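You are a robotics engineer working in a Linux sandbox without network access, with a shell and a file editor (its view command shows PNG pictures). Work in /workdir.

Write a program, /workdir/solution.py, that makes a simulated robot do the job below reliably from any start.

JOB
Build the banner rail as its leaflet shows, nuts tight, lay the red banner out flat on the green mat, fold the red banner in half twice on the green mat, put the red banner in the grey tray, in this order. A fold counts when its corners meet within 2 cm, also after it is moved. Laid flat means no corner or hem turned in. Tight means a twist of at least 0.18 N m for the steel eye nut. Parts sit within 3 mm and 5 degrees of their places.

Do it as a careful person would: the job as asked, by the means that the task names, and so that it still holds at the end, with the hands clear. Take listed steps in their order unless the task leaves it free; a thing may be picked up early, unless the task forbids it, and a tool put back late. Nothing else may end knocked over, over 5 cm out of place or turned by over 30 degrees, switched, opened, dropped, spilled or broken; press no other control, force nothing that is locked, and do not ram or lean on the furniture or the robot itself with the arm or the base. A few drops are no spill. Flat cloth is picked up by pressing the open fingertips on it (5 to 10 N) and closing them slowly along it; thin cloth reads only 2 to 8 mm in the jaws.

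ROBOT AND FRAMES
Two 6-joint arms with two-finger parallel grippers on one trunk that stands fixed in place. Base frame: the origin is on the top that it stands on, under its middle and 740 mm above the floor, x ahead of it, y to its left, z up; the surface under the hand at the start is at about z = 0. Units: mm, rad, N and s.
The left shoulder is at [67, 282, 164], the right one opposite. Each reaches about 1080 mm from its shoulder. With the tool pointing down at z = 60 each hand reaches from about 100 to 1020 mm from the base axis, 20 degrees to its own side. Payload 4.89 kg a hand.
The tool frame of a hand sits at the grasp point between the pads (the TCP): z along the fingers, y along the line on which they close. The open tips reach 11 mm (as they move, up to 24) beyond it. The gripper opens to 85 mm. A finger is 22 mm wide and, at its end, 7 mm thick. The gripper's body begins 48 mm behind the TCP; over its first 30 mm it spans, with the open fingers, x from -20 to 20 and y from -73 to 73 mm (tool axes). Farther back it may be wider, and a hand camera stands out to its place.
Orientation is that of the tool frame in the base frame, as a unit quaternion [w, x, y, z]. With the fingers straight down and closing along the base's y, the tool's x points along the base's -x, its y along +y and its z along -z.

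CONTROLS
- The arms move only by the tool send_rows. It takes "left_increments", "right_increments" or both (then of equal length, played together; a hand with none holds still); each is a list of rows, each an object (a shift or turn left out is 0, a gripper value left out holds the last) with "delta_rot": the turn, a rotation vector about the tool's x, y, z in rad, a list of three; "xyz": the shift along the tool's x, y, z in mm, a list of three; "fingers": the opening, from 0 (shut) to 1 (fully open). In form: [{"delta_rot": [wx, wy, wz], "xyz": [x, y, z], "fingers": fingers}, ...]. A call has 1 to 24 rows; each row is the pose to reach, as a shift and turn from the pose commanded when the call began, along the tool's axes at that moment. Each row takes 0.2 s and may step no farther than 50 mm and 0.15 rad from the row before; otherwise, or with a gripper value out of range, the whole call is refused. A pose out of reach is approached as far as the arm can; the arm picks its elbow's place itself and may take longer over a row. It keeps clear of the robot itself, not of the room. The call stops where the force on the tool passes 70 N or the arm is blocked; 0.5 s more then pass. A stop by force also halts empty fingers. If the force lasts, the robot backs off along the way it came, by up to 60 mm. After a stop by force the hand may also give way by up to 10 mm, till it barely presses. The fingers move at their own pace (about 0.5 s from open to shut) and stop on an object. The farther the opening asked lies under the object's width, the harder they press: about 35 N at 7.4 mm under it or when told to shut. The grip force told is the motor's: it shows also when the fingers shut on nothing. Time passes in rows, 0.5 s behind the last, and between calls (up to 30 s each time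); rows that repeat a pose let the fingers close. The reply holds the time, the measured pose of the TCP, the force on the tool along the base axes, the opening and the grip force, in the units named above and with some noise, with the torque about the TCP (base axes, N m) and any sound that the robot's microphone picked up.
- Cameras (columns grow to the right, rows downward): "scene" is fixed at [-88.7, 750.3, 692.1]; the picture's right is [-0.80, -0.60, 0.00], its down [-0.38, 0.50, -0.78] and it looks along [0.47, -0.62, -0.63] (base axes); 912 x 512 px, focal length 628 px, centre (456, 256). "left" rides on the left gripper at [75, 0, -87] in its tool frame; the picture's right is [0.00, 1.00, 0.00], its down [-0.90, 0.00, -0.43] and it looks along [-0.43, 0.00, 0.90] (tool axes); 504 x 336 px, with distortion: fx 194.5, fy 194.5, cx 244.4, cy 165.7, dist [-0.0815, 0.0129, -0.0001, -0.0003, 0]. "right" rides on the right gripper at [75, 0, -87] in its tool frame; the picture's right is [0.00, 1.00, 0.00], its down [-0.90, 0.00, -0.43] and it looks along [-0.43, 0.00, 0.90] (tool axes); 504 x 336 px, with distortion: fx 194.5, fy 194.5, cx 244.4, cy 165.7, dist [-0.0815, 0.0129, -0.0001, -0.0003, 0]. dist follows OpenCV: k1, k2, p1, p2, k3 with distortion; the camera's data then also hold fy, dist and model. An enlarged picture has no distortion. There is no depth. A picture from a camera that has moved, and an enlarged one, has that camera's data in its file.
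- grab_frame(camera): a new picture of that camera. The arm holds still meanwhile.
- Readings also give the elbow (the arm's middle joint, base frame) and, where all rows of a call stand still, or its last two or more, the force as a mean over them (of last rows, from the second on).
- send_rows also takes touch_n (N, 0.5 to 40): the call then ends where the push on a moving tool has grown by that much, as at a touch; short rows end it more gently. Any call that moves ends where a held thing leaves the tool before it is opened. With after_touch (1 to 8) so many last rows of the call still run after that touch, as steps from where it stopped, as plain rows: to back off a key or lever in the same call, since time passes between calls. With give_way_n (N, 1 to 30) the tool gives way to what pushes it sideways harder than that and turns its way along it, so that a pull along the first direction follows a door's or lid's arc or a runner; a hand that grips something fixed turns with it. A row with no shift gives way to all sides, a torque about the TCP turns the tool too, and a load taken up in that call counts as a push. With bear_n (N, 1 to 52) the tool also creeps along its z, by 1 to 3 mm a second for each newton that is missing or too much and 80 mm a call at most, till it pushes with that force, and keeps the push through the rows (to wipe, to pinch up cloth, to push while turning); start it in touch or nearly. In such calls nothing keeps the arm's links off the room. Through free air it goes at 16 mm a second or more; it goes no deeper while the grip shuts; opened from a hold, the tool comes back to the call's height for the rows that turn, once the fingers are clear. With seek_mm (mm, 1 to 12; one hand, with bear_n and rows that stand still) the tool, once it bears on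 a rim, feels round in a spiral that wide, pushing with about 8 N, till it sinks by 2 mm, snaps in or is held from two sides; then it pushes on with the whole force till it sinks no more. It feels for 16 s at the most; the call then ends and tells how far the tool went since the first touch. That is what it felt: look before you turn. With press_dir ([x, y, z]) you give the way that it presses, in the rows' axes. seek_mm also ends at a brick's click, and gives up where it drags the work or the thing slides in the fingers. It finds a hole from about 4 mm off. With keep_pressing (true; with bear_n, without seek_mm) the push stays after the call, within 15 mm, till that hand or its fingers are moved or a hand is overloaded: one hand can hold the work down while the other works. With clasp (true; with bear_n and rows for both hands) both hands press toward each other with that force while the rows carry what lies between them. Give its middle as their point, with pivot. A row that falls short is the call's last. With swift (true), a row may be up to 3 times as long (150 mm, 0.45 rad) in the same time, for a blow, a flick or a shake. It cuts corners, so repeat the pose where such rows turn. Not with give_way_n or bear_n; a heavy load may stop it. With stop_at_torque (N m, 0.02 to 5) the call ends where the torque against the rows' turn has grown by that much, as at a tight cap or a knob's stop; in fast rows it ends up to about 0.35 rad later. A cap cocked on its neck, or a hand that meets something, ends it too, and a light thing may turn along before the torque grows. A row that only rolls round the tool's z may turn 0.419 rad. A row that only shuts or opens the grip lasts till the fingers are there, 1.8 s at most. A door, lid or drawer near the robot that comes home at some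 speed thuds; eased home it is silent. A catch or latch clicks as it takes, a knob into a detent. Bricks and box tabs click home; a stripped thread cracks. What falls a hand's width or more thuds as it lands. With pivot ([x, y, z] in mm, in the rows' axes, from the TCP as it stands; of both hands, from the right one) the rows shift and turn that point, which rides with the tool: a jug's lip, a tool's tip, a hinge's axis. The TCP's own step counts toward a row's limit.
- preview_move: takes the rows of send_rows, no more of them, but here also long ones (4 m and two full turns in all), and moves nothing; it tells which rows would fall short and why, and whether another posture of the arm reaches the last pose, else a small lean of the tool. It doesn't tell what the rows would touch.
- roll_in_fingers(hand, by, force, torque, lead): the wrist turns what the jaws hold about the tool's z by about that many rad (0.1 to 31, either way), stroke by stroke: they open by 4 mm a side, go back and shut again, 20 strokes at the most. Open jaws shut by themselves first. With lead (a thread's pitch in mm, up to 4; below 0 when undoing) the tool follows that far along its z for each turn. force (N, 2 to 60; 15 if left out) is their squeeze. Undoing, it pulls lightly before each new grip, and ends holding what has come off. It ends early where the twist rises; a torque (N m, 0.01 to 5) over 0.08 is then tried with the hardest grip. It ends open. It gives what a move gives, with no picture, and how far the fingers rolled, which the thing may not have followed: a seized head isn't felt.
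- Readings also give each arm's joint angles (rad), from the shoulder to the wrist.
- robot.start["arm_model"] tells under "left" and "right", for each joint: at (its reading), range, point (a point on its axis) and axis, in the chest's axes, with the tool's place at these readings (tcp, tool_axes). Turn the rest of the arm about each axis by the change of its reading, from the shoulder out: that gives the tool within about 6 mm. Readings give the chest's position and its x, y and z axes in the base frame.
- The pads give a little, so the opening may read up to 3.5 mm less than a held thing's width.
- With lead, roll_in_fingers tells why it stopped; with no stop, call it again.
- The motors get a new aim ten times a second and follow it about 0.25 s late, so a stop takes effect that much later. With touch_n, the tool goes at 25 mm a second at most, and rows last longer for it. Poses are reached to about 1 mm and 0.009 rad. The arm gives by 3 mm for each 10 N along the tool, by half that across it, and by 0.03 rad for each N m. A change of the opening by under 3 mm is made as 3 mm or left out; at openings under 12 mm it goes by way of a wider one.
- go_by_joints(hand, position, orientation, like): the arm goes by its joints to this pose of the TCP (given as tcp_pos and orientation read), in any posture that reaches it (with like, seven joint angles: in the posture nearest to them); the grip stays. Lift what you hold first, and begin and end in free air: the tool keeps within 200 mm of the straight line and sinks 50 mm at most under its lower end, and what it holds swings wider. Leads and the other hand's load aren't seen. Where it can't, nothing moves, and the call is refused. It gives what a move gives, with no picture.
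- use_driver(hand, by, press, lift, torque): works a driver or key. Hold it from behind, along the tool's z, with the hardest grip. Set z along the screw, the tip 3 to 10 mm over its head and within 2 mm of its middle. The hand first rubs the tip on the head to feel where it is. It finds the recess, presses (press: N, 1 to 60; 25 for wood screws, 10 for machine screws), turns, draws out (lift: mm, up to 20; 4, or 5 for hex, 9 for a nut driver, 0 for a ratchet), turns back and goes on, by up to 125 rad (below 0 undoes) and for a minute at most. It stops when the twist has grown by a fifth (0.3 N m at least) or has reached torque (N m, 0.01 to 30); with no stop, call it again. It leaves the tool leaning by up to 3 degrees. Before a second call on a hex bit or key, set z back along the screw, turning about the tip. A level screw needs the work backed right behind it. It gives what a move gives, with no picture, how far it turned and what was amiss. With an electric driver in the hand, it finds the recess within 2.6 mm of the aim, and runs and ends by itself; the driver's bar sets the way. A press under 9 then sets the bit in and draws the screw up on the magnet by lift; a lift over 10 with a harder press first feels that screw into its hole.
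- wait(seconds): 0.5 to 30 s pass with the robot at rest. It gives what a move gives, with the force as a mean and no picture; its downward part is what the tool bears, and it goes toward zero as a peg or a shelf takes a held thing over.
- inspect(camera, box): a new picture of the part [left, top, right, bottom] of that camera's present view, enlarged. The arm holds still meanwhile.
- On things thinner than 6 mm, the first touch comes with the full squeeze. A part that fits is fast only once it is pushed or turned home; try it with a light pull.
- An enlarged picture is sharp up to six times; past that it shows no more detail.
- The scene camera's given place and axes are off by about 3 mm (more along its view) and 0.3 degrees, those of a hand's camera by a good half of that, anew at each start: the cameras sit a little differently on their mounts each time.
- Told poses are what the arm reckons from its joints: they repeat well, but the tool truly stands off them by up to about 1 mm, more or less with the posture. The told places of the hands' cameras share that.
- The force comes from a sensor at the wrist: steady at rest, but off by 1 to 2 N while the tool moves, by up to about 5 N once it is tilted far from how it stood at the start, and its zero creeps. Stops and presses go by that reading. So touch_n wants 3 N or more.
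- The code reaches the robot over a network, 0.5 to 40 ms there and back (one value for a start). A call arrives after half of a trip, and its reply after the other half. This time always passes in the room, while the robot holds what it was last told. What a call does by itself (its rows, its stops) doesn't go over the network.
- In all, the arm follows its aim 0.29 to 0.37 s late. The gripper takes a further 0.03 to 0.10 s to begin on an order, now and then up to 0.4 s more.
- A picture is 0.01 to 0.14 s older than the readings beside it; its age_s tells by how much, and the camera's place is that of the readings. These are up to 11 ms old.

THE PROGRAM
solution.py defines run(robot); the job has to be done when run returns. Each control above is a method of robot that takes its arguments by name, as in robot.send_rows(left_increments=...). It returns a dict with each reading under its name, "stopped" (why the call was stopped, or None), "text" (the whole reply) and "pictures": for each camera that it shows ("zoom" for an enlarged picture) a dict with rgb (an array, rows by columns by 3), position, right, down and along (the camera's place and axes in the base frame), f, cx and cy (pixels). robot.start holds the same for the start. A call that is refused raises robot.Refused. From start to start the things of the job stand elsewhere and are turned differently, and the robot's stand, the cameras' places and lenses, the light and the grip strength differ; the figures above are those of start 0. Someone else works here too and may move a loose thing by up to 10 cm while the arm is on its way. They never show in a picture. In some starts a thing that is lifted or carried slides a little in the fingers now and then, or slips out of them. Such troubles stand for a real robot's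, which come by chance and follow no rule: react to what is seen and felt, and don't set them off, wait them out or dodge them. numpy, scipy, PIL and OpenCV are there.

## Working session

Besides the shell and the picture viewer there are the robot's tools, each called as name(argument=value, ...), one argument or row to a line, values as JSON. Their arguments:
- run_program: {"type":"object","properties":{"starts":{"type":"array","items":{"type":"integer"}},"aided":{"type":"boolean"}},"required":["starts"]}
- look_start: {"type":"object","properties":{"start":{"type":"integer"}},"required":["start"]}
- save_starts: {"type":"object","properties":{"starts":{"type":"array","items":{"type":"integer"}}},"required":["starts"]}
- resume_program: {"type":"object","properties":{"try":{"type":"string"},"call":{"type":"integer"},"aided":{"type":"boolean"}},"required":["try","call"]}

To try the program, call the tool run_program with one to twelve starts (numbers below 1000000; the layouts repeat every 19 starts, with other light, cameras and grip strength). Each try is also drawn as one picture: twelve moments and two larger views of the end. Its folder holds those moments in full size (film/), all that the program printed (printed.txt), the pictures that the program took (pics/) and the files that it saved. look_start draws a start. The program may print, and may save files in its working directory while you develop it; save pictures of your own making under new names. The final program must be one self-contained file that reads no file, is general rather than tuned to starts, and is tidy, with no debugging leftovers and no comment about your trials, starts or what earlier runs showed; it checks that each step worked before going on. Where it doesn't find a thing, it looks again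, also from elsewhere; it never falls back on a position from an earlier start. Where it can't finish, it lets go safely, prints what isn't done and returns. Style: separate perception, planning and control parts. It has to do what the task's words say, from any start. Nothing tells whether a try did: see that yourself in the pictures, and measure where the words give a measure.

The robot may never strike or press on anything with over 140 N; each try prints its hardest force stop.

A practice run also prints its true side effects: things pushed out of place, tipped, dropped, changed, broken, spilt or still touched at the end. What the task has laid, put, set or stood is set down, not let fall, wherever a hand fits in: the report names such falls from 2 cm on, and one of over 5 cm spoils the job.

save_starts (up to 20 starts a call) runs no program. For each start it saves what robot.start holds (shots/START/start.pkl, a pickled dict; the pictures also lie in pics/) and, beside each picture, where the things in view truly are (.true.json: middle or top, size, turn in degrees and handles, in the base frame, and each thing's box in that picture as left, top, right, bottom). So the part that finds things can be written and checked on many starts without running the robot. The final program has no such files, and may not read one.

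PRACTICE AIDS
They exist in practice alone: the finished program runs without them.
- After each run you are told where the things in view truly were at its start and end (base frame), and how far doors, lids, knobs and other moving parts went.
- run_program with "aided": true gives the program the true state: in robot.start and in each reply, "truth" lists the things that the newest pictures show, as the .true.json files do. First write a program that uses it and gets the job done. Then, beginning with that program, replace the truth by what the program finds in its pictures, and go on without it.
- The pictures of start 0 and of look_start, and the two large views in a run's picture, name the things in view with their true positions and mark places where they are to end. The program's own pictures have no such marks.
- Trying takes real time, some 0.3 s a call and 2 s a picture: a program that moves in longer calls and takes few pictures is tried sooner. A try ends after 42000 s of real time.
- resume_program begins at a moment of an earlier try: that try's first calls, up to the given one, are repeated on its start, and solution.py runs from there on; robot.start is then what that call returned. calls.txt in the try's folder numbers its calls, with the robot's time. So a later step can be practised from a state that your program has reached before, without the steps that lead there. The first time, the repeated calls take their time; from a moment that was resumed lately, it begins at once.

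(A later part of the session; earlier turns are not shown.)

```bash
cd /workdir; cat src/45_pinches.py; cat dev/g8.py; cat dev/build.sh; cat dev/last.sh
```

```text
# ======================================================================================
# Planning: where to pinch the banner and how to bring it down
# ======================================================================================

TIP_REACH = finger_reach(0)
NEAREST_REACH = 195.0
SIDE = {"left": 1.0, "right": -1.0}


class Pinch:
    """Where open jaws are set on the cloth; inward runs from the outer finger to the inner one.

    As the jaws close, the hand moves inward by drift times half the opening: with 1 the inner finger
    stays put. The cloth that is to be pulled taut leaves the jaws at the angle slant from inward.
    """

    def __init__(self, hand, spot, inward, yaw, axes, opening, drift):
        self.hand, self.spot, self.inward, self.yaw, self.axes = hand, np.asarray(spot, float), inward, yaw, axes
        self.opening, self.drift, self.slant = opening, drift, 0.0

    def pull_along(self, way):
        self.slant = wrap(heading(way) - heading(self.inward))

    def turn_to_partner(self, mat):
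        """Turns so that the pull runs along the mat toward the other hand; returns the angle turned by."""
        change = wrap(ahead_of(mat) - self.slant) - self.yaw
        self.yaw, self.inward = self.yaw + change, direction(heading(self.inward) + change)
        return change


def on_mat(mat, ahead, left):
    return mat.point(left, -ahead)


def ahead_of(mat):
    return mat.angle - math.pi / 2


def by_tips(tips, axes):
    """The pose at which the shut fingertips are at this point."""
    return tips - TIP_REACH * axes[:, 2], axes


def in_reach(hand, tips, axes):
    """A pose in the air; near its own base the hand has to lean away from it."""
    away = heading(tips[:2] - ARM_BASE[hand])
    for lean in np.arange(0, 0.9, 0.02):
        pose = by_tips(tips, leaned(axes, away, lean))
        if norm((pose[0] - WRIST_TO_TCP * pose[1][:, 2])[:2] - ARM_BASE[hand]) > 278:
            break
    return pose


def aloft(hand, tips, yaw):
    return in_reach(hand, tips, tool(yaw))


def hovering(touch, gap):
    """The pose and opening with which the fingertips stand this far above the mat, on their way to a spot."""
    back = finger_reach(touch.opening) + (gap + 11 * abs(touch.axes[2, 0])) / -touch.axes[2, 2]
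    return at_height(touch.spot, MAT_TOP) - back * touch.axes[:, 2], touch.axes, touch.opening


def stance(hand, spots, yaw, opening, scene, lean=0.0):
    """Axes with which both fingertips can stand on each spot, leaning as little off lean as can be; or None."""
    for change in (0, 0.12, -0.12, 0.24, -0.24, 0.36, -0.36, 0.48, -0.48, 0.6, -0.6):
        poses = [by_tips(at_height(spot, MAT_TOP), tool(yaw, lean + change)) for spot in spots]
        if all(reach_margin(hand, *pose) > 4 and norm(pose[0][:2] - ARM_BASE[hand]) > NEAREST_REACH
               and scene.hand_room(*pose, opening) > 8 and abs(wrist_roll(hand, *pose)) < 2.9 for pose in poses):
            return poses[0][1]
    return None


def pinch_at(hand, spot, inward, scene, opening=44.0, drift=1.0):
    """A pinch whose inner finger is the one that normally faces the other hand, or None if out of reach."""
    for way in heading(inward) + vec(0, 0.13, -0.13, 0.26, -0.26):
        yaw = way + SIDE[hand] * math.pi / 2
        axes = stance(hand, [spot, spot + direction(way) * drift * opening / 2], yaw, opening, scene)
        if axes is not None:
            facing = arm_heading(hand, at_height(spot, 0), axes)
            return Pinch(hand, spot, direction(way), facing + wrap(yaw - facing), axes, opening, drift)
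    return None


def leg_pinch(hand, cloth, tip, legs, scene, further=0.0):
    """A pinch that closes along a hem beside a tip, on the first of these legs that is in reach."""
    for leg in legs:
        spot = tip.xy + leg.along * (40 + further + np.clip(1.4 * tip.gap - 20, 0, 25)) + leg.normal * 10
        depth = np.mean(cloth.depth([spot + leg.along * step for step in (-10, 0, 26)]))
        pinch = pinch_at(hand, spot + leg.normal * np.clip(10 - depth, -6, 8), leg.along, scene)
        if pinch:
            return pinch
    return None


def corner_pinches(cloth, scene, bunch=None):
    """Pinches for the right hand, each with the face that it holds; the likeliest right-handed corner first.

    Tips near the bunch, a place where a pinch took several layers, come last.
    """
    options = []
    for tip in cloth.tips():
        pinch = leg_pinch("right", cloth, tip, [leg for leg in tip.legs[::-1] if leg.length > 0], scene)
        if pinch:
            pinch.pull_along(tip.inward)
            jut = min(norm(tip.xy - cloth.centre), 170)
            bunched = bunch is not None and norm(pinch.spot - bunch) < 100
            options.append((cornerness(tip) + jut / 25 + 2 * cloth.handedness(tip) - 10 * bunched, pinch, tip.front))
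    return [option[1:] for option in sorted(options, key=lambda option: -option[0])]


def heap_pinch(hand, cloth, scene):
    """A wide pinch as near to the middle of the cloth as is in reach, or None."""
    depths = np.where(cloth.mask, cloth.depths, 0)
    while depths.max() > 8:
        spot = cloth.plan.xy[np.unravel_index(depths.argmax(), depths.shape)]
        for angle in (1.6, 0.8, 2.4, 0.0, 3.1):
            pinch = pinch_at(hand, spot, direction(angle), scene, 70.0, 0.0)
            if pinch:
                return pinch
        depths[np.linalg.norm(cloth.plan.xy - spot, axis=-1) < 35] = 0
    return None


def leg_toward(tip, point, agreement):
    """The straight edge of a tip that runs toward a point, or None."""
    leg = max(tip.legs, key=lambda leg: leg.along @ (point - tip.xy))
    return leg if leg.length >= 54 and leg.along @ unit(point - tip.xy) > agreement else None


def long_hems(cloth, mat):
    """Pairs of corners, left and right, with a long hem between them, each with the side it lies on (1: far)."""
    corners, hems = [tip for tip in cloth.tips() if cornerness(tip) > 0.8], []
    for a in corners:
        for b in corners:
            span = b.xy - a.xy
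            if -span @ mat.basis[0] > 0.6 * norm(span) and -40 < norm(span) - BANNER_SIZE[0] < 25:
                legs = leg_toward(a, b.xy, 0.93), leg_toward(b, a.xy, 0.93)
                if all(legs) and legs[0].normal @ legs[1].normal > 0:
                    hems.append((a, b, -np.sign(legs[0].normal @ across(span))))
    return hems


def descent(depth, run):
    """How far on and how high the fingertips go to draw out cloth that hangs by depth, its hem trailing at once."""
    return [(0.0, depth + 14), (18.0, depth - 4), (50.0, depth - 24), (run - 22, 28.0)]


# ======================================================================================
# Planning: the two folds
# ======================================================================================

FOLD_OPENING, FOLD_INSET = 50.0, 10.0
HALF_HANG = 200.0  # from the fingertips down to the hems, with the banner held by its middle


def fold_pinches(sheet, scene):
    """Pinches at both ends of the line that halves the long sides, closing across it; None if out of reach."""
    far, near = (sheet.corners[0] + sheet.corners[3]) / 2, (sheet.corners[1] + sheet.corners[2]) / 2
    pinches, ahead = [], unit(far - near)
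    for hand, spot in zip(HANDS, (far - FOLD_INSET * ahead, near + FOLD_INSET * ahead)):
        axes = stance(hand, [spot], heading(ahead), FOLD_OPENING, scene, 0.1 * SIDE[hand])
        if axes is None:
            return None
        pinches.append(Pinch(hand, spot, across(ahead), heading(ahead), axes, FOLD_OPENING, 0.0))
    return pinches


def no_flatter_than(axes, lean):
    """The axes, raised until the hand leans by no more than this."""
    return leaned(axes, heading(axes[:2, 2]), max(0.0, math.acos(np.clip(-axes[2, 2], -1, 1)) - lean))


class Flap:
    """The far half of the halved banner, whose end of the first fold the left hand still holds.

    It turns about a hinge through the banner's middle. With the hinge aslant, through the loose corners, its
    edge slopes up for the right hand to clamp. Places are given along that edge from the corners, and inward.
    """

    CLAMPED = (57.0, 25.0)
    EAR_RISE, BULGE = 3.0, 15.0

    def __init__(self, far, near, held):
        self.origin, self.half = at_height(far, BANNER_TOP), norm(near - far) / 2
        self.inward = at_height(unit(near - far), 0)
        self.along = np.cross(self.inward, UP)
        self.places = {"left": vec(self.along @ (held - self.origin), self.inward @ (held - self.origin)),
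                       "right": vec(*self.CLAMPED)}

    def turned(self, slant, angle):
        return turn(-angle * (math.cos(slant) * self.along + math.sin(slant) * self.inward))

    def point(self, place, slant, angle):
        middle = self.half * (self.along + self.inward)
        return self.origin + middle + self.turned(slant, angle) @ (place[0] * self.along + place[1] * self.inward - middle)

    def left(self, slant, angle, rise, lean, slack=0.0):
        axes = no_flatter_than(self.turned(slant, angle) @ np.column_stack([self.inward, -UP, -self.along]), lean)
        return in_reach("left", self.point(self.places["left"] - (slack, 0), slant, angle) + rise * UP, axes)

    def right(self, slant, angle, rise, bulge=0.0):
        axes = self.turned(slant, min(angle, 0.55 * angle + 0.7, 2.27)) @ np.column_stack([-self.along, UP, self.inward])
        return in_reach("right", self.point(self.places["right"], slant, angle) + rise * UP - bulge * axes[:, 1], axes)

    def raising(self):
        """Stages in which the left hand stands the corner up."""
        return [{"left": self.left(math.pi / 4, angle, self.EAR_RISE, lean)} for angle, lean in ((0.5, 0.7), (1.05, 0.8), (math.pi / 2, 0.8))]

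    def clamping(self):
        return self.right(math.pi / 4, math.pi / 2, self.EAR_RISE, self.BULGE)

    def turning(self):
        """Stages in which both hands stand the whole half up and lay it over; on the way down it may sag."""
        course = [(0.52, math.pi / 2, 6, 0.95), (0.26, math.pi / 2, 4, 1.0), (0, math.pi / 2, 4, 1.0), (0, 1.96, -4, 0.95),
                  (0, 2.36, -12, 0.85), (0, 2.75, -8, 0.7), (0, math.pi, 9, 0.6)]
        return [{"left": self.left(slant, angle, rise + 4 * (angle > 3), lean, 6 - 4 * (angle > 3)),
                 "right": self.right(slant, angle, rise, 12 * slant)} for slant, angle, rise, lean in course]


def edge_pinch(sheet, scene, opening=54.0, along=45.0):
    """A pinch astride the folded banner's left side, its outer finger just clear of it; None if out of reach."""
    far_left, near_left, near_right, far_right = sheet.corners
    if sheet.sides[0] < sheet.sides[1]:
        return None
    inward = unit(near_right - near_left)
    edge = near_left - inward * max(0.0, BANNER_SIZE[0] / 2 + 2 - sheet.sides[2])
    return pinch_at("right", edge + inward * (opening / 2 - 7) + unit(far_left - near_left) * along, inward, scene, opening)


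# ======================================================================================
# Planning: sliding the open banner over the mat
# ======================================================================================

# Fingertips that press on the cloth at spot and move by shift.
Slide = namedtuple("Slide", "hand spot shift axes opening")


def slide_between(hands, start, end, scene, opening=30.0):
    """A slide for the first of these hands that reaches both places, or None."""
    for hand in hands:
        for yaw in ahead_of(scene.mat) - SIDE[hand] * vec(0, 1.57, 0.8, -0.8, -1.57):
            axes = stance(hand, [start, end], yaw, opening, scene)
            if axes is not None:
                return Slide(hand, start, end - start, axes, opening)
    return None


def wrists_apart(one, another):
    """Whether two hands that slide together keep clear of each other."""
    return all(norm(at_height(one.spot - another.spot + share * (one.shift - another.shift), 0)
                    - (WRIST_TO_TCP + TIP_REACH) * (one.axes[:, 2] - another.axes[:, 2])) > 195 for share in (0, 1))


def slide_pair(hands, moves, scene, opening=30.0):
    """Slides for two hands, each with its start and end, or None if they cannot be made together."""
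    slides = [slide_between([hand], *move, scene, opening) for hand, move in zip(hands, moves)]
    return slides if all(slides) and wrists_apart(*slides) else None


def edge_slides(hands, spot, edge, move_at, scene):
    """Slides at the spot and, on a long edge, at another one further along it; or None."""
    if norm(edge) < BANNER_SIZE.mean():
        slide = slide_between(hands, *move_at(spot), scene)
        return slide and [slide]
    pairs = (slide_pair(hands, [move_at(spot), move_at(spot + share * edge)], scene) for share in (0.83, 0.75, 0.67, 0.6, 0.53))
    return next(filter(None, pairs), None)


def swung(points, centre, shift, angle):
    return centre + shift + (points - centre) @ turn(UP * angle)[:2, :2].T


def scrape_slides(sheet, index, scene):
    """Slides that take a corner which is turned under out past the mat's edge, and others that bring it back.

    The turned piece drops behind the edge and catches there. Where room is short, the next corner lags behind.
    """
    corner, ear, steps = sheet.corners[index], 1.41 * sheet.gaps[index], np.arange(200, 0, -4.0)
    hands = HANDS if index < 2 else HANDS[::-1]
    for behind, beside, lag in ((index ^ 1, 3 - index, 0), (3 - index, index ^ 1, 0), (index ^ 1, 3 - index, 0.5),
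                                (index ^ 1, 3 - index, 1)):
        out, edge = unit(corner - sheet.corners[behind]), sheet.corners[beside] - corner
        past = scene.mat.outside(corner + steps[:, None] * out)
        for step in steps[(past > ear + 8) & (past < ear + 22)]:
            motion = corner, step * out, -lag * step * (out @ across(edge)) / norm(edge) ** 2
            if scene.ground_room(swung(corner + np.linspace(0, 1, 12)[:, None] * edge, *motion)).min() > -4:
                moves = [edge_slides(hands, corner - out * (ear + 30) + unit(edge) * 40, edge,
                                     lambda spot: (spot, swung(spot, *motion)), scene),
                         edge_slides(hands, sheet.corners[behind] + out * 45 + unit(edge) * 35, edge,
                                     lambda spot: (swung(spot, *motion), spot - 5 * out), scene)]
                if all(moves):
                    return moves
    return None


def placing_slides(sheet, scene):
    """Slides that draw the banner by a long side square onto the mat, or None."""
    left, back = scene.mat.local(sheet.corners.mean(0))
    goals = [on_mat(scene.mat, i * BANNER_SIZE[1] / 2 + np.clip(-back, -8, 8), np.clip(left, 0, 40) + j * BANNER_SIZE[0] / 2)
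             for i, j in ((1, 1), (-1, 1), (-1, -1), (1, -1))]
    for insets in sorted(((a, b) for a in range(25, 130, 25) for b in range(25, 130, 25)), key=sum):
        moves = [[corners[k] + (inset + 0.7 * sheet.gaps[k]) * unit(corners[3 - k] - corners[k])
                  + (25 + 0.7 * sheet.gaps[k]) * unit(corners[k ^ 1] - corners[k]) for corners in (sheet.corners, goals)]
                 for k, inset in zip((0, 3) if back > 0 else (1, 2), insets)]
        slides = slide_pair(HANDS, moves, scene)
        if slides:
            return slides
    return None


def corner_wipes(sheet, scene):
    """For each pair of corners, left and right, the wipes out over their tips that are in reach."""
    pairs = []
    for pair in ((0, 3), (1, 2)):
        wipes = []
        for hand, index in zip(HANDS, pair):
            corner, tip = sheet.corners[index], sheet.tips[index]
            out = unit(unit(corner - sheet.corners[index - 1]) + unit(corner - sheet.corners[index - 3]))
            end = (tip.xy if tip.gap and norm(tip.xy - corner) < 14 else corner) + 4 * out
            shift = out * np.clip(3.2 * sheet.gaps[index], 50, 115)
            axes = stance(hand, [end - shift, end], heading(-out), 0.0, scene)
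            if axes is not None:
                wipes.append(Slide(hand, end - shift, shift, axes, 0.0))
        pairs.append(wipes)
    return [wipes for wipes in pairs if wipes]


def stretch_slides(sheet, scene, avoid):
    """The side to pull, and slides for both hands that draw it out from the opposite one and keep all on the mat."""
    options = []
    for side in range(4):
        a, b, c, d = np.roll(sheet.corners, 1 - side, 0)
        along, (length, depth) = unit(c - d), np.roll(BANNER_SIZE, side)
        out = -across(along)
        for pull in range(6, 140, 12):
            ends = [(c + d) / 2 + out * (pull + depth) + along * way * length / 2 for way in (-1, 1)]
            overhang = scene.mat.outside(ends + [c + out * pull, d + out * pull]).max()
            cost = (abs(norm(c - d) - length) + sheet.dents[side - 2] + 3 * max(0.0, overhang + 6) + 0.1 * pull
                    + 10 * (side % 2) + 15 * (side == avoid))
            moves = []
            for corner, end, way, gap in zip((a, b), ends, (-1, 1), np.roll(sheet.gaps, 1 - side)):
                inset = -(17 + 0.7 * gap) * (way * along + out)
                moves.append((corner + inset, end + inset + 2 * way * along))
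            options.append((cost, side, sorted(moves, key=lambda move: -move[0] @ (0.5, 1))))
    for _, side, moves in sorted(options, key=lambda option: option[0])[:20]:
        slides = slide_pair(HANDS, moves, scene, 14.0)
        if slides:
            return side, slides
    return None, None
def setup(robot):
    arms=Arms(robot); eyes=Eyes(arms); scene=Scene()
    view=eyes.whole('right')
    t=[t for t in TRUTH['now'] if t['name']=='green mat'][0]
    scene.mat=mat=Box(t['top'][:2],math.pi/2,MAT_SIZE)
    scene.leaflet=arms.leaflet=find_leaflet(view,mat)
    scene.rail=Box(on_mat(mat,0,335),0,RAIL_SIZE)
    return arms,eyes,scene,Fingers(arms,eyes,scene)
def side(arms,point,tag,radius=150):
    if 'sv' not in TRUTH: TRUTH['sv']=View(arms.robot.grab_frame(camera='scene')['pictures']['scene'],np.zeros(6))
    px=TRUTH['sv'].project(np.array([point+radius*vec(i,j,k) for i in(-1,1) for j in(-1,1) for k in (-.8,.8)]))
    r=arms.robot.inspect(camera='scene',box=[*np.clip(px.min(0),0,None).tolist(),*np.minimum(px.max(0),(911,511)).tolist()])
    cv2.imwrite('x_%03d_%s_side.png'%(CALLN[0],tag),np.asarray(r['pictures']['zoom']['rgb'])[...,::-1])



def scoop(self, pinch, cloth, force):
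    arms, hand, step = self.arms, pinch.hand, 3.6
    def astride(opening):
        return leaned(pinch.axes, heading(-pinch.inward), min(step / (opening + 7), 0.2))
    self.come_down([pinch], cloth, 22)
    arms.move(hand, None, astride(pinch.opening))
    unloaded = arms.force(hand), arms.torque(hand)
    self.press({hand: []}, force, 22)
    for _ in range(5):
        share = self.inner_share(pinch, unloaded)
        if 0.2 < share < 0.6: break
        step += np.clip(2 * (share - 0.4), -0.9, 0.9)
        arms.play({hand: [(arms.aim[hand][0], astride(pinch.opening), None)] * 4}, bear_n=force)
    arms.play({hand: [(arms.aim[hand][0] + at_height(pinch.inward, 0) * (pinch.opening - w) / 2, astride(w), w) for w in [*np.linspace(pinch.opening,0,7)[1:],0]]}, bear_n=force)
    self.rise([hand], 12, 13)
Fingers.scoop=scoop
after(Fingers,'scoop',lambda a,r:log('   = WID%.1f'%a[0].arms.width('left')))
after(Fingers,'inner_share',lambda a,r:log('   = share %.2f'%r))
SL=1.0; RISE=2; ALONG=30; TIPZ=11; LEAN=0.2; OUT=30; LOOSE=24
def stow(self, sheet):
    fingers, scene, arms = self.fingers, self.scene, self.arms
    self.find_tray()
    fl,nl,nr,fr=sheet.corners; a=unit(fr-nr); d=across(a); C=at_height(nr,BANNER_TOP+2)
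    pinch=pinch_at('left', fr-a*(46/2-6)+d*30, -a, scene, 46.); log(showp(pinch))
    fingers.scoop(pinch, sheet.cloth, 13.)
    held=at_height(fingers.tips('left'),C[2]); h=at_height(a*math.cos(SL)+d*math.sin(SL),0); n=np.cross(h,UP)
    A,D=at_height(a,0),at_height(d,0)
    def left(th,lean):
        R=turn(-th*h); axes=R@np.column_stack([D,np.cross(-A,D),-A])
        if th<1.5: axes=leaned(tool(-math.pi/2+heading(a)-(math.pi/2-SL)*th/1.57),heading(h),lean)
        else: axes=leaned(axes,heading(h),0.08)
        return {'left':by_tips(C+R@(held-C)+RISE*UP+n*OUT*th/1.57,axes)}
    raxes=tool(heading(h),-LEAN); W=70
    tips=at_height(C+h*ALONG,TIPZ)
    def right(w,back=0): return (tips+n*4-(finger_reach(w)+back)*raxes[:,2],raxes,w)
    fingers.carry([left(.5,.2),left(1.0,.4),left(math.pi/2,0)],step=25); logc('raised')
    p=right(W,90); arms.travel({'right':in_reach('right',p[0]+24*raxes[:,2],raxes)},140,opening=W)
    side(arms,C+h*50+30*UP,'raised',80)
    near=find_cloth(self.eyes.area('right',C[:2],60,8),scene.mat,C[:2],60,1.0,8); corner=near.outline[np.argmin(near.outline@h[:2])]
    h0=h; h=at_height(unit(fingers.tips('left')[:2]-corner),0); n=np.cross(h,UP); raxes=tool(heading(h),-LEAN); tips=at_height(corner+h[:2]*ALONG,TIPZ); log('   corner',f1(corner),f1(h))
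    arms.follow([{'right':right(W,70)},{'right':right(W)},{'right':right(50)},{'right':right(LOOSE)}],step=25); shot(arms,'astride',('right',))
    base=at_height(corner,0); start=fingers.tips('left'); lax=arms.aim['left'][1]; r0=fingers.tips('right')
    rend=base+A*33+D*30+9*UP; lend=base+A*99+D*32+15*UP
    lax1=leaned(tool(heading(a)-math.pi/2),heading(a),0.75); rax1=tool(heading(a),-LEAN)
    def mix(r,r1,k): return r@turn(rotvec_of(r.T@r1)*k)
    st=[{'left':by_tips(start+(lend-start)*k+bow*unit(A+UP),mix(lax,lax1,k)),'right':by_tips(r0+(rend-r0)*k,mix(raxes,rax1,k))} for k,bow in ((.25,7),(.5,10),(.75,7),(1,0))]
    arms.follow(st+[{}],step=15,swing=0.1); logc('laid back'); shot(arms,'back',('right',)); side(arms,base+A*50+20*UP,'back',80)
    arms.follow([{'right':(None,None,w)} for w in (12,0,0)]); log('   = WID%.1f'%arms.width('right'))
    p,r=arms.aim['left']; fingers.draw_off({'left':(p+A*30+16*UP,r)}); logc('left off'); shot(arms,'clamped',('right',))
    grip=np.column_stack([turn(-math.pi/2*A)@v for v in (A,D,UP)]).T@arms.aim['right'][1]; log(grip.round(2).tolist())
    def pose(xy,z,way,pitch,roll=0.):
        dd=-at_height(way,0)*math.cos(pitch)-UP*math.sin(pitch); aa=at_height(across(way),0); nn=np.cross(aa,dd)
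        return {'right':in_reach('right',at_height(xy,z),turn(nn*roll)@np.column_stack([aa,dd,nn])@grip)}
    here=fingers.tips('right')[:2]
    arms.travel({'left':fingers.standby('left')},140,opening=44)
    fingers.carry([pose(here+d*run+a*fw,z,-d,pitch) for run,fw,z,pitch in ((10,0,60,1.2),(45,10,130,1.3),(105,25,200,1.45),(170,40,275,1.57))],step=30)
    side(arms,arms.position('right')-130*UP,'hang')
    def over(run,z,pitch): return pose(scene.tray.point(run,-42),z,scene.tray.basis[0],pitch)
    arms.travel(over(-60,275,1.4),275,40,0.145)
    fingers.carry([over(-125,255,1.25),{'rows':2}]+[over(run-125,z,p) for (run,z),p in zip(descent(200,215),(1.25,1.2,1.2,1.2))]+[over(92,22,1.2)],step=25)
    shot(arms,'laid',('right',))
    tips,axes=fingers.tips('right'),arms.aim['right'][1]; out=at_height(scene.tray.basis[0],0)
    arms.follow([{'right':(None,None,16),'rows':2},{'right':(*by_tips(tips+out*14+14*UP,axes),20),'rows':2},{'right':(*by_tips(tips+out*28+45*UP,axes),20)},{'right':(*by_tips(tips+out*28+90*UP,axes),38)}],step=25); logc('off')
Stower.stow=stow
def go(robot):
    arms,eyes,scene,fingers=setup(robot); VERB[0]=1
    sheet=Sheet(fingers.survey(),scene.mat); st=Stower(arms,eyes,scene,fingers)
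    st.stow(sheet); cloth=st.survey()
LIMIT[0]=1000
run=guarded(go)
#!/bin/sh
cd /workdir; extra=""; for n in "$@"; do extra="$extra dev/$n.py"; done
cat src/*.py dev/hooks.py $extra > solution.py && python -c "import ast;ast.parse(open('solution.py').read())"
#!/bin/sh
cd /workdir; date; R=$(ls -d runs/* | tail -1); awk '/come_down<scoop/{f=1} f' $R/log.txt | cut -c1-200; python dev/pk.py 4 0.75 $R/x_*.png $(ls $R/*survey.pkl | tail -1)
```

```bash
cd /workdir; cat dev/st.py; python dev/st.py 038 | cut -c1-260; python dev/st.py 039 | cut -c1-260
```

```text
import sys,glob,re
for R in sorted(glob.glob('/workdir/runs/%s_start*'%sys.argv[1]),key=lambda r:int(r.split('start')[1])):
    try: L=open(R+'/log.txt').read().splitlines()
    except Exception: continue
    out=[];t='0';n='0'
    for l in L:
        m=re.match(r'(\d+) ([\d.]+) ',l)
        if m: n,t=m.groups()
        if re.match(r'   = (fit_strip|fit_spacer|fit_nut|STEP)',l): out.append(l.split()[1].replace('fit_','')+'@'+t.split('.')[0])
        elif 'PRINT' in l: out.append('{%s:%s}'%(n,l.split('PRINT ')[1].replace('trying again: ','')[:60]))
        elif l.startswith(('DONE','real')): out.append(l[:9])
        elif re.match(r'[\w.]*(Error|Failed|Mishap|Refused)\b',l): out.append('!!'+n+' '+l[:150])
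    print(R.split('start')[1],' '.join(out))
153 STEP@3 STEP@63 STEP@83 STEP@93 STEP@110 {83:the first fold is not even} STEP@144 STEP@189 !!131 SystemError: dev time limit real 1938
155 STEP@2 STEP@62 STEP@79 STEP@87 {69:the first fold is not even} STEP@115 {82:the banner slipped out of the right hand} STEP@129 STEP@190 STEP@207 !!140 SystemError: dev time limit real 2070
164 STEP@3 STEP@65 STEP@83 STEP@92 STEP@101 STEP@118 STEP@127 {95:the first fold is not even} STEP@160 STEP@205 !!133 SystemError: dev time limit real 1965
165 STEP@3 STEP@64 STEP@82 STEP@102 STEP@112 STEP@121 STEP@130 {96:the first fold is not even} STEP@159 STEP@205 !!135 SystemError: dev time limit real 2102
166 STEP@3 STEP@63 STEP@87 STEP@107 STEP@115 {82:the first fold is not even} STEP@144 STEP@191 !!131 SystemError: dev time limit real 1974
167 STEP@4 STEP@62 STEP@79 STEP@88 STEP@96 STEP@105 {82:the first fold is not even} STEP@135 STEP@178 !!135 SystemError: dev time limit real 2080
169 STEP@3 STEP@73 STEP@91 STEP@100 STEP@144 STEP@175 !!130 SystemError: dev time limit real 2285
172 STEP@3 STEP@61 STEP@79 {62:the first fold is not even} STEP@106 STEP@150 STEP@209 !!135 SystemError: dev time limit real 2128
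183 STEP@3 STEP@61 STEP@80 STEP@128 STEP@161 STEP@185 !!120 SystemError: dev time limit real 2045
184 STEP@4 STEP@75 STEP@96 STEP@113 STEP@122 STEP@169 STEP@200 !!129 SystemError: dev time limit real 2202
185 STEP@3 STEP@67 STEP@89 STEP@107 STEP@116 STEP@126 STEP@145 STEP@155 STEP@166 STEP@189 STEP@209 !!135 SystemError: dev time limit real 1766
186 STEP@4 STEP@65 STEP@81 STEP@90 STEP@108 STEP@153 STEP@187 STEP@210 !!127 SystemError: dev time limit real 1986
191 STEP@4 STEP@65 STEP@83 STEP@131 !!87 SystemError: end real 1707
193 STEP@4 STEP@80 STEP@97 STEP@106 STEP@126 STEP@135 STEP@144 {107:the right hand did not get where it was sent} STEP@169 !!130 SystemError: dev time limit real 1859
202 STEP@3 STEP@61 STEP@77 STEP@86 STEP@94 STEP@103 STEP@149 !!110 SystemError: end real 1814
203 STEP@3 STEP@62 STEP@84 STEP@103 STEP@113 STEP@122 STEP@131 STEP@150 {109:the right hand did not get where it was sent} STEP@177 {123:the fingers did not get the banner} STEP@191 !!133 SystemError: dev time limit real 1780
204 STEP@3 STEP@64 STEP@83 STEP@92 {69:the right hand did not get where it was sent} STEP@117 STEP@160 !!123 SystemError: dev time limit real 2126
205 STEP@3 STEP@67 STEP@85 STEP@105 STEP@122 STEP@131 STEP@174 !!119 SystemError: dev time limit real 2016
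207 STEP@4 STEP@75 STEP@92 STEP@101 STEP@147 !!104 SystemError: end real 1877
210 STEP@3 STEP@64 STEP@82 STEP@91 STEP@100 STEP@108 STEP@117 STEP@159 !!117 SystemError: end real 1869
212 STEP@4 STEP@66 STEP@110 STEP@169 STEP@187 STEP@195 !!126 SystemError: dev time limit real 2076
221 STEP@4 STEP@69 STEP@86 STEP@94 STEP@136 !!96 SystemError: end real 1795
224 STEP@3 STEP@64 STEP@81 STEP@125 !!87 SystemError: end real 1697
226 STEP@3 STEP@65 STEP@81 STEP@90 STEP@107 STEP@152 !!106 SystemError: end real 1828
```

```bash
cd /workdir; cat dev/hooks.py; cat dev/f2.py; cat dev/v3.py; cat dev/f4.py; cat dev/g8_047.py | sed -n 30,80p; cat src/50_arms.py
```

```text
import pickle, time, sys, traceback
REAL_RUN = run
T0 = time.time(); PICN = [0]; TRUTH = {}
def log(*a):
    with open('log.txt', 'a') as f: print(*a, file=f)
def _who(skip=()):
    f = sys._getframe(2); names = []
    while f and len(names) < 2:
        n = f.f_code.co_name
        if n not in ('call', 'roll', 'play', 'follow', 'move', 'shift', 'travel', 'enlarge', 'spot', 'area', 'whole', 'reach', '<lambda>', '<listcomp>', '<genexpr>', '<dictcomp>', '_call', '_call2', '_w') : names.append(n)
        f = f.f_back
    return '<'.join(names)
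def f1(v): return '(' + ','.join('%.1f' % x for x in v) + ')'
LIMIT = [520]
_call0 = Arms.call; CALLN = [0]
def _call(self, control, **k):
    CALLN[0] += 1
    if self.state['time_s'] > LIMIT[0]: raise SystemError('dev time limit')
    try: r = _call0(self, control, **k)
    except Exception as e:
        log(CALLN[0], 'REFUSED', _who(), control, str(e)[:200]); raise
    tr = r.get('truth') or []
    tr = tr['things'] if isinstance(tr, dict) else tr
    TRUTH['now'] = tr
    if control in ('grab_frame', 'inspect'):
        pic = dict(r['pictures']['zoom' if control == 'inspect' else k['camera']]); PICN[0] += 1
        pic['png'] = cv2.imencode('.png', np.asarray(pic.pop('rgb')))[1]
        name = '%03d_%s' % (PICN[0], _who().split('<')[0])
        pickle.dump({'pic': pic, 'truth': tr, 'hand': k['camera'], 'mount': TRUTH.get('mount', {}).get(k['camera']), 'state': {a: b for a, b in self.state.items() if a not in ('pictures', 'truth', 'text', 'arm_model')}}, open(name + '.pkl', 'wb'))
        log(CALLN[0], '  pic', name)
    elif control == 'preview_move':
        if not r['text'].startswith('every'): log(CALLN[0], '  no', _who(), r['text'][:110].replace('\n', ' '))
    else:
        hs = [h for h in HANDS if h + '_increments' in k or k.get('hand') == h] or HANDS
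        opt = ' '.join('%s=%.2g' % (a, b) for a, b in k.items() if isinstance(b, (int, float)) and a != 'swift')
        for key in r:
            if 'sound' in key and r[key]: log('   SOUND', r[key])
        s = (r['stopped'] or ''); s = s.split('): ')[-1][:45] if s else ''
        log(CALLN[0], r['time_s'], _who(), opt, *['%s%s F%s T%.2f j%.2f w%.1f' % (h[0], f1(r[h + '_tcp_pos']), f1(r.get(h + '_mean force', r[h + '_ft_force'])), r[h + '_ft_torque'][2], r[h + '_joint angles'][-1], r[h + '_width']) for h in hs], ('STOP ' + s) if s else '')
    return r
Arms.call = _call
_eyes0 = Eyes.__init__
def _eyes(self, arms):
    _eyes0(self, arms); TRUTH['mount'] = self.mount
Eyes.__init__ = _eyes
def show(x):
    if isinstance(x, Sighting): return '[%s %s %.0f s%.2f]' % (x.kind, f1(x.xy), math.degrees(x.angle), x.score)
    if isinstance(x, Box): return '[box %s %.1f %s]' % (f1(x.xy), math.degrees(x.angle), f1(x.size))
    if isinstance(x, Grasp): return '[grasp %s %s o%.0f yaw%.2f lean%.2f>%.2f]' % (x.part.kind, x.hand, x.hold.offset, x.yaw, x.lean, x.towards)
    if isinstance(x, np.ndarray): return f1(x.ravel()[:12])
    if isinstance(x, (list, tuple)): return '(' + ' '.join(show(y) for y in x) + ')'
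    if isinstance(x, float): return '%.2f' % x
    return str(x)[:150]
def trace(owner, *names):
    for name in names:
        def make(fn, name):
            def _w(*a, **k):
                r = fn(*a, **k); log('   =', name, show(r)); return r
            return _w
        if owner is None: globals()[name] = make(globals()[name], name)
        else: setattr(owner, name, make(getattr(owner, name), name))
def truths(*keys):
    log('   truth', *['%s%s/%s/%s' % (t['name'].split()[-1], f1(t.get('centre', t.get('top'))), t.get('yaw'), t.get('tilt')) for t in TRUTH.get('now', []) if any(k in t['name'] for k in keys)])
def guarded(go):
    def run(robot):
        try: go(robot)
        except Exception: log(traceback.format_exc())
        log('real', time.time() - T0)
    return run

def print(*a, file=None):
    if file is None: log('   PRINT', *a)
    else: file.write(' '.join(map(str, a)) + '\n')

def print(*a, file=None):
    if file is None: log('   PRINT', *a)
    else: file.write(' '.join(map(str, a)) + '\n')
def banner():
    for t in TRUTH.get('now', []):
        if t['name']=='red banner': return t
def corners(): return np.array(banner()['own_corners'],float)
def spread():
    t=banner()
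    if not t: return -1
    c=corners(); return max(norm(a-b) for a in c for b in c)
def pairs():
    t=banner()
    if not t: return -1
    c=corners(); d=lambda i,j:norm(c[i]-c[j])
    return min(max(d(0,1),d(2,3)),max(d(0,3),d(1,2)))
def logc(tag):
    t=banner()
    if t: log('   C',tag,*[f1(c).replace('.0','') for c in t['own_corners']],'open',t['lies_open'],'top',t['top_z'])
def after(owner,name,fn):
    f0=getattr(owner,name)
    def _w(*a,**k):
        r=f0(*a,**k); fn(a,r); return r
    setattr(owner,name,_w)
def before(owner,name,fn):
    f0=getattr(owner,name)
    def _w(*a,**k):
        fn(a); return f0(*a,**k)
    setattr(owner,name,_w)
def showp(p): return '[%s %s in%.0f yaw%.2f]'%(p.hand[0],f1(p.spot),math.degrees(heading(p.inward)),p.yaw)
def _survey(a,r):
    logc('survey'); t=banner(); tag=''
    if t: tag='/S%.0f'%spread() if spread()<80 else '/P%.0f'%pairs() if pairs()<70 else '/o%.2f'%t['lies_open'] if isinstance(t['lies_open'],float) else ''
    log('   = STEP survey area %.2f%s'%(r.area/BANNER_SIZE.prod(),tag))
after(Fingers,'survey',_survey)
after(Sheet,'__init__',lambda a,r:log('   = sheet sides',f1(a[0].sides),'gaps',f1(a[0].gaps),'dents',f1(a[0].dents),'skew %.0f'%a[0].skew,*map(f1,a[0].corners)))
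before(Fingers,'pinch',lambda a:log('   = pinch',*map(showp,a[1])))
after(Fingers,'pinch',lambda a,r:logc('pinched %s'%r))
before(Fingers,'unpinch',lambda a:logc('laid'))
before(Fingers,'draw_off',lambda a:logc('laid'))
before(Fingers,'back_off',lambda a:logc('laid'))
after(Folder,'find_flap',lambda a,r:log('   = flap',f1(r.origin),'half %.1f'%r.half,f1(r.places['left']),'P%.0f'%pairs()))
before(Fingers,'slide',lambda a:log('   = slide',*['%s%s+%s'%(s.hand[0],f1(s.spot),f1(s.shift)) for s in a[1]]))
after(Spreader,'smooth',lambda a,r:r and log('   = '+a[0].tried[-1][:3].upper()))
after(Spreader,'tauten',lambda a,r:logc('taut %.0f'%r))
after(Spreader,'take_first_corner',lambda a,r:log('   = COR'))
after(Spreader,'take_opposite_corner',lambda a,r:log('   = OPP' if r else '   = NOOPP'))
after(Spreader,'take_next_corner',lambda a,r:log('   = NXT%.0f'%math.degrees(a[1].slant) if r else '   = NONXT'))
after(Spreader,'by_hem',lambda a,r:r and log('   = HEM%+d'%a[0].held_side))
after(Spreader,'look_from_left',lambda a,r:(logc('look'),r and log('   = tips',*['%s k%.1f d%.0f'%(f1(t.xy),cornerness(t),norm(at_height(t.xy,4)-a[0].fingers.tips('right'))) for t in r.tips()])))
before(Folder,'first_fold',lambda a:log('   = FLAT'))
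before(Folder,'second_fold',lambda a:log('   = FOLD2'))
before(Stower,'stow',lambda a:log('   = STOW'))
after(Stower,'survey',lambda a,r:(logc('tray'),log('   = END/S%.0f'%spread())))
VERB=[0]
_c1=Arms.call
def _call2(self,control,**k):
    r=_c1(self,control,**k)
    if VERB[0] and control=='send_rows': logc('v')
    return r
_call2.__name__='_call'
Arms.call=_call2
for o,n in ((Folder,'first_fold'),(Folder,'second_fold'),(Stower,'stow')):
    before(o,n,lambda a:VERB.__setitem__(0,1))
before(Fingers,'look_over',lambda a:VERB.__setitem__(0,0)); after(Stower,'find_tray',lambda a,r:VERB.__setitem__(0,1))
def shot(arms,tag,cams=('scene','left','right')):
    for cam in cams:
        r=arms.robot.grab_frame(camera=cam); cv2.imwrite('x_%03d_%s_%s.png'%(CALLN[0],tag,cam),np.asarray(r['pictures'][cam]['rgb'])[...,::-1])
def variants(robot): pass
def go(robot):
    arms=Arms(robot); eyes=Eyes(arms); scene=Scene(); variants(robot)
    arms.travel({'left':(vec(400,400,330),tool(0)),'right':OVERVIEW},330)
    view=eyes.whole('right'); scene.mat=mat=find_mat([view]); scene.leaflet=arms.leaflet=find_leaflet(view,mat)
    scene.tray=find_tray(view,beside(mat),vec(260,200)); log('mat',show(mat),'tray',show(scene.tray))
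    scene.rail=Box(on_mat(mat,0,335),0,RAIL_SIZE)
    BannerJob(arms,eyes,scene).do(); log('DONE')
LIMIT[0]=215
run=guarded(go)
def variants(robot):
    p=robot.start['right_tcp_pos']; k=int(round(p[0]*10)*7+round(p[2]*10)*3+round(p[1]*10))%4
    Stower.FORCE=(9.,18.)[k%2]; Stower.GRIP=((54,45),(70,62))[k//2]
    log('   = VAR%d'%k)
after(Fingers,'inner_share',lambda a,r:log('   = share %.2f'%r))
after(Fingers,'scoop',lambda a,r:(log('   = WID%.1f'%a[0].arms.width('right')),shot(a[0].arms,'scoop',('scene','right'))))
def _end(a,r): raise SystemError('end')
after(Stower,'survey',_end)
def _side(a):
    if a[0].arms.position('right')[1]<-380: shot(a[0].arms,'laid',('right',))
before(Fingers,'draw_off',_side)
LIMIT[0]=200
# full job with logs (after f2)
trace(None,'fit_part','find_bar','find_mat','find_leaflet','calibrate_mount')
trace(Bench,'choose_grasp','lower')
trace(RailBuilder,'fit_strip','fit_spacer','fit_nut','look_at_stud','measure_strip')
def _rail_done(a,r):
    sc=a[0].scene; log('mat',show(sc.mat),'tray',show(sc.tray)); log('   = RAIL'); LIMIT[0]=a[0].arms.state['time_s']+CLOTH_TIME[0]
CLOTH_TIME=[270]
after(RailBuilder,'build',_rail_done)
def go(robot):
    variants(robot); REAL_RUN(robot); log('DONE')
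LIMIT[0]=620
run=guarded(go)
    arms.play({hand: [(arms.aim[hand][0] + at_height(pinch.inward, 0) * (pinch.opening - w) / 2, astride(w), w) for w in [*np.linspace(pinch.opening,0,7)[1:],0]]}, bear_n=force)
    self.rise([hand], 12, 13)
Fingers.scoop=scoop
after(Fingers,'scoop',lambda a,r:log('   = WID%.1f'%a[0].arms.width('left')))
after(Fingers,'inner_share',lambda a,r:log('   = share %.2f'%r))
SL=1.0; RISE=8; ALONG=30; TIPZ=11; LEAN=0.2; OUT=35
def stow(self, sheet):
    fingers, scene, arms = self.fingers, self.scene, self.arms
    self.find_tray()
    fl,nl,nr,fr=sheet.corners; a=unit(fr-nr); d=across(a); C=at_height(nr,BANNER_TOP+2)
    pinch=pinch_at('left', fr-a*(46/2-6)+d*30, -a, scene, 46.); log(showp(pinch))
    fingers.scoop(pinch, sheet.cloth, 13.)
    held=at_height(fingers.tips('left'),C[2]); h=at_height(a*math.cos(SL)+d*math.sin(SL),0); n=np.cross(h,UP)
    A,D=at_height(a,0),at_height(d,0)
    def left(th,lean):
        R=turn(-th*h); axes=R@np.column_stack([D,np.cross(-A,D),-A])
        if th<1.5: axes=leaned(tool(-math.pi/2+heading(a)-(math.pi/2-SL)*th/1.57),heading(h),lean)
        else: axes=leaned(axes,heading(h),0.08)
        return {'left':by_tips(C+R@(held-C)+RISE*UP+n*OUT*th/1.57,axes)}
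    raxes=tool(heading(h),-LEAN); W=70
    tips=at_height(C+h*ALONG,TIPZ)
    def right(w,back=0): return (tips+n*4-(finger_reach(w)+back)*raxes[:,2],raxes,w)
    fingers.carry([left(.5,.2),left(1.0,.4),left(math.pi/2,0)],step=25); logc('raised')
    p=right(W,90); arms.travel({'right':in_reach('right',p[0]+24*raxes[:,2],raxes)},140,opening=W)
    shot(arms,'raised',('right','left')); side(arms,C+h*50+30*UP,'raised',80)
    near=find_cloth(self.eyes.area('right',C[:2],60,8),scene.mat,C[:2],60,1.0,8); corner=near.outline[np.argmin(near.outline@h[:2])]
    h0=h; h=at_height(unit(fingers.tips('left')[:2]-corner),0); n=np.cross(h,UP); raxes=tool(heading(h),-LEAN); tips=at_height(corner+h[:2]*ALONG,TIPZ); log('   corner',f1(corner),f1(h))
    arms.follow([{'right':right(W,70)},{'right':right(W)}],step=25); shot(arms,'down',('right',))
    arms.follow([{'right':right(w)} for w in (56,42,28,14,0,0)],step=25); log('   = WID%.1f'%arms.width('right')); shot(arms,'clamped',('right',))
    fingers.back_off('left'); logc('left off')
    grip=np.column_stack([turn(UP*(heading(h)-heading(h0)))@turn(-math.pi/2*h0)@v for v in (A,D,UP)]).T@arms.aim['right'][1]
    def pose(xy,z,way,pitch,roll=0.):
        dd=-at_height(way,0)*math.cos(pitch)-UP*math.sin(pitch); aa=at_height(across(way),0); nn=np.cross(aa,dd)
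        return {'right':in_reach('right',at_height(xy,z),turn(nn*roll)@np.column_stack([aa,dd,nn])@grip)}
    here=fingers.tips('right')[:2]
    arms.travel({'left':fingers.standby('left')},140,opening=44)
    fingers.carry([pose(here+d*run+a*fw,z,-d,pitch) for run,fw,z,pitch in ((10,0,60,1.2),(45,10,130,1.3),(105,25,200,1.45),(170,40,275,1.57))],step=30)
    side(arms,arms.position('right')-130*UP,'hang')
    def over(run,z,pitch): return pose(scene.tray.point(run,-42),z,scene.tray.basis[0],pitch)
    arms.travel(over(-60,275,1.4),275,40,0.145)
    fingers.carry([over(-125,255,1.25),{'rows':2}]+[over(run-125,z,p) for (run,z),p in zip(descent(200,215),(1.25,1.2,1.2,1.2))]+[over(92,22,1.2)],step=25)
    shot(arms,'laid',('right',))
    tips,axes=fingers.tips('right'),arms.aim['right'][1]; out=at_height(scene.tray.basis[0],0)
    arms.follow([{'right':(None,None,16),'rows':2},{'right':(*by_tips(tips+out*14+14*UP,axes),20),'rows':2},{'right':(*by_tips(tips+out*28+45*UP,axes),20)},{'right':(*by_tips(tips+out*28+90*UP,axes),38)}],step=25); logc('off')
Stower.stow=stow
def go(robot):
    arms,eyes,scene,fingers=setup(robot); VERB[0]=1
    sheet=Sheet(fingers.survey(),scene.mat); st=Stower(arms,eyes,scene,fingers)
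    st.stow(sheet); cloth=st.survey()
LIMIT[0]=1000
run=guarded(go)

# ======================================================================================
# Control: the two arms
# ======================================================================================

class Arms:
    """Moves the hands to poses in the base frame and keeps the newest readings."""

    ROWS = 24
    GIVE = 0.4  # mm for each newton along the tool

    def __init__(self, robot):
        self.robot = robot
        self.state = robot.start
        self.leaflet = None
        self.aim = {hand: (self.position(hand), self.axes(hand)) for hand in HANDS}

    def call(self, control, **arguments):
        try:
            reply = getattr(self.robot, control)(**arguments)
        except self.robot.Refused as refusal:
            raise Mishap(f"the robot refused {control}: {refusal}") from refusal
        if "left_tcp_pos" in reply:
            self.state = reply
        return reply

    def position(self, hand):
        return np.array(self.state[hand + "_tcp_pos"], float)

    def axes(self, hand):
        w, x, y, z = self.state[hand + "_orientation"]
        return Rotation.from_quat([x, y, z, w]).as_matrix()

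    def width(self, hand):
        return float(self.state[hand + "_width"])

    def force(self, hand):
        return np.array(self.state.get(hand + "_mean force", self.state[hand + "_ft_force"]), float)

    def torque(self, hand):
        return np.array(self.state[hand + "_ft_torque"], float)

    def joints(self, hand):
        return np.array(self.state[hand + "_joint angles"], float)

    def rows(self, hand, poses):
        """The rows for poses (position, axes, opening or None), counted from the commanded pose."""
        p0, r0 = self.aim[hand]
        return [{"xyz": (r0.T @ (p - p0)).tolist(), "delta_rot": rotvec_of(r0.T @ r).tolist(),
                 **({} if opening is None else {"fingers": float(np.clip(opening / 85.0, 0, 1))})}
                for p, r, opening in poses]

    def note_aim(self, hand, asked, stopped, pressing):
        """Keeps track of the commanded pose, which stops and presses move away from the pose asked."""
        (p, r), force = (self.position(hand), self.axes(hand)), self.force(hand)
        if stopped or norm(p - asked[0]) > 2.5 + self.GIVE * norm(force) + 100 * pressing:
            asked = (p, r)
        if pressing:
            self.aim[hand] = (asked[0] + r[:, 2] * ((p - self.GIVE * force - asked[0]) @ r[:, 2]), asked[1])
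        else:
            trust = 0.25 * (norm(force) < 2.5)
            self.aim[hand] = (asked[0] + trust * (p - asked[0]), asked[1] @ turn(trust * rotvec_of(asked[1].T @ r)))

    def play(self, tracks, **options):
        """Runs equally long lists of (position, axes, opening or None), one pose a row."""
        for first in range(0, len(next(iter(tracks.values()))), self.ROWS):
            parts = {hand: poses[first:first + self.ROWS] for hand, poses in tracks.items()}
            reply = self.call("send_rows", **{hand + "_increments": self.rows(hand, poses)
                                              for hand, poses in parts.items()}, **options)
            for hand, poses in parts.items():
                self.note_aim(hand, poses[-1], reply["stopped"], "bear_n" in options)
            if reply["stopped"] or any(norm(self.aim[hand][0] - poses[-1][0]) > 2 for hand, poses in parts.items()):
                break
        return reply

    def follow(self, stages, step=48.0, swing=0.145, **options):
        """Passes through stages, each {hand: (position, axes, opening)}; None keeps a value."""
        hands = [hand for hand in HANDS if any(hand in stage for stage in stages)]
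        now = dict(self.aim)
        tracks = {hand: [] for hand in hands}
        for stage in stages:
            legs = {}
            for hand in hands:
                p0, r0 = now[hand]
                p, r, opening = (tuple(stage.get(hand, ())) + (None,) * 3)[:3]
                now[hand] = (p0 if p is None else np.asarray(p, float), r0 if r is None else r)
                legs[hand] = (p0, r0, now[hand][0] - p0, rotvec_of(r0.T @ now[hand][1]), opening)
            pace = stage.get("step", step)
            count = max([stage.get("rows", 1)] + [
                math.ceil(max(norm(leg[2]) / pace, norm(leg[3]) / swing) - 1e-6) for leg in legs.values()])
            for hand, (p0, r0, shift, rotation, opening) in legs.items():
                tracks[hand] += [(p0 + shift * k / count, r0 @ turn(rotation * k / count), opening)
                                 for k in range(1, count + 1)]
        if max([step] + [stage.get("step", 0) for stage in stages]) > 50 or swing > 0.15:
            options["swift"] = True
        return self.play(tracks, **options)

    def move(self, hand, position=None, axes=None, opening=None, **options):
        return self.follow([{hand: (position, axes, opening)}], **options)

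    def shift(self, hand, offset, opening=None, **options):
        return self.move(hand, self.aim[hand][0] + offset, None, opening, **options)

    def roll(self, hand, angle, pace, **options):
        """Turns a hand about its own axis, by pace a row."""
        (p, r), count = self.aim[hand], max(2, math.ceil(abs(angle) / pace))
        return self.play({hand: [(p, r @ turn(UP * angle * k / count), None) for k in range(1, count + 1)]}, **options)

    def route(self, hand, goal, clearance):
        return plan_route(hand, self.aim[hand], goal, clearance, self.leaflet)

    def travel(self, goals, clearance=140.0, step=90.0, swing=0.3, opening=None):
        """Takes hands to {hand: (position, axes)} in arcs, no lower than clearance on the way."""
        routes = {hand: self.route(hand, goal, clearance) for hand, goal in goals.items()}
        costs = {hand: np.cumsum([0.0] + [
            max(norm(b[0] - a[0]) / step, norm(rotvec_of(a[1].T @ b[1])) / swing, 1e-4)
            for a, b in zip(route, route[1:])]) for hand, route in routes.items()}
        count = math.ceil(max(cost[-1] for cost in costs.values()) + 0.8)
        shares = np.cumsum([0.6] + [1.0] * (count - 2) + [0.6])[:count]
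        tracks = {}
        for hand, route in routes.items():
            marks = np.interp(shares / shares[-1] * costs[hand][-1], costs[hand], np.arange(len(route)))
            tracks[hand] = []
            for mark in marks:
                k = min(int(mark), len(route) - 2)
                (p0, r0), (p1, r1), part = route[k], route[k + 1], mark - k
                tracks[hand].append((p0 + (p1 - p0) * part, r0 @ turn(rotvec_of(r0.T @ r1) * part), opening))
        self.play(tracks, **({"swift": True} if step > 48 or swing > 0.145 else {}))
        for hand, goal in goals.items():
            self.expect_at(hand, goal[0])

    def expect_at(self, hand, position, tolerance=10.0):
        if norm(self.position(hand) - position) > tolerance:
            raise Mishap(f"the {hand} hand did not get where it was sent")

    def can_follow(self, hand, poses):
        rows = self.rows(hand, [(p, r, None) for p, r in poses])
        return self.call("preview_move", **{hand + "_increments": rows})["text"].startswith("every row")
```

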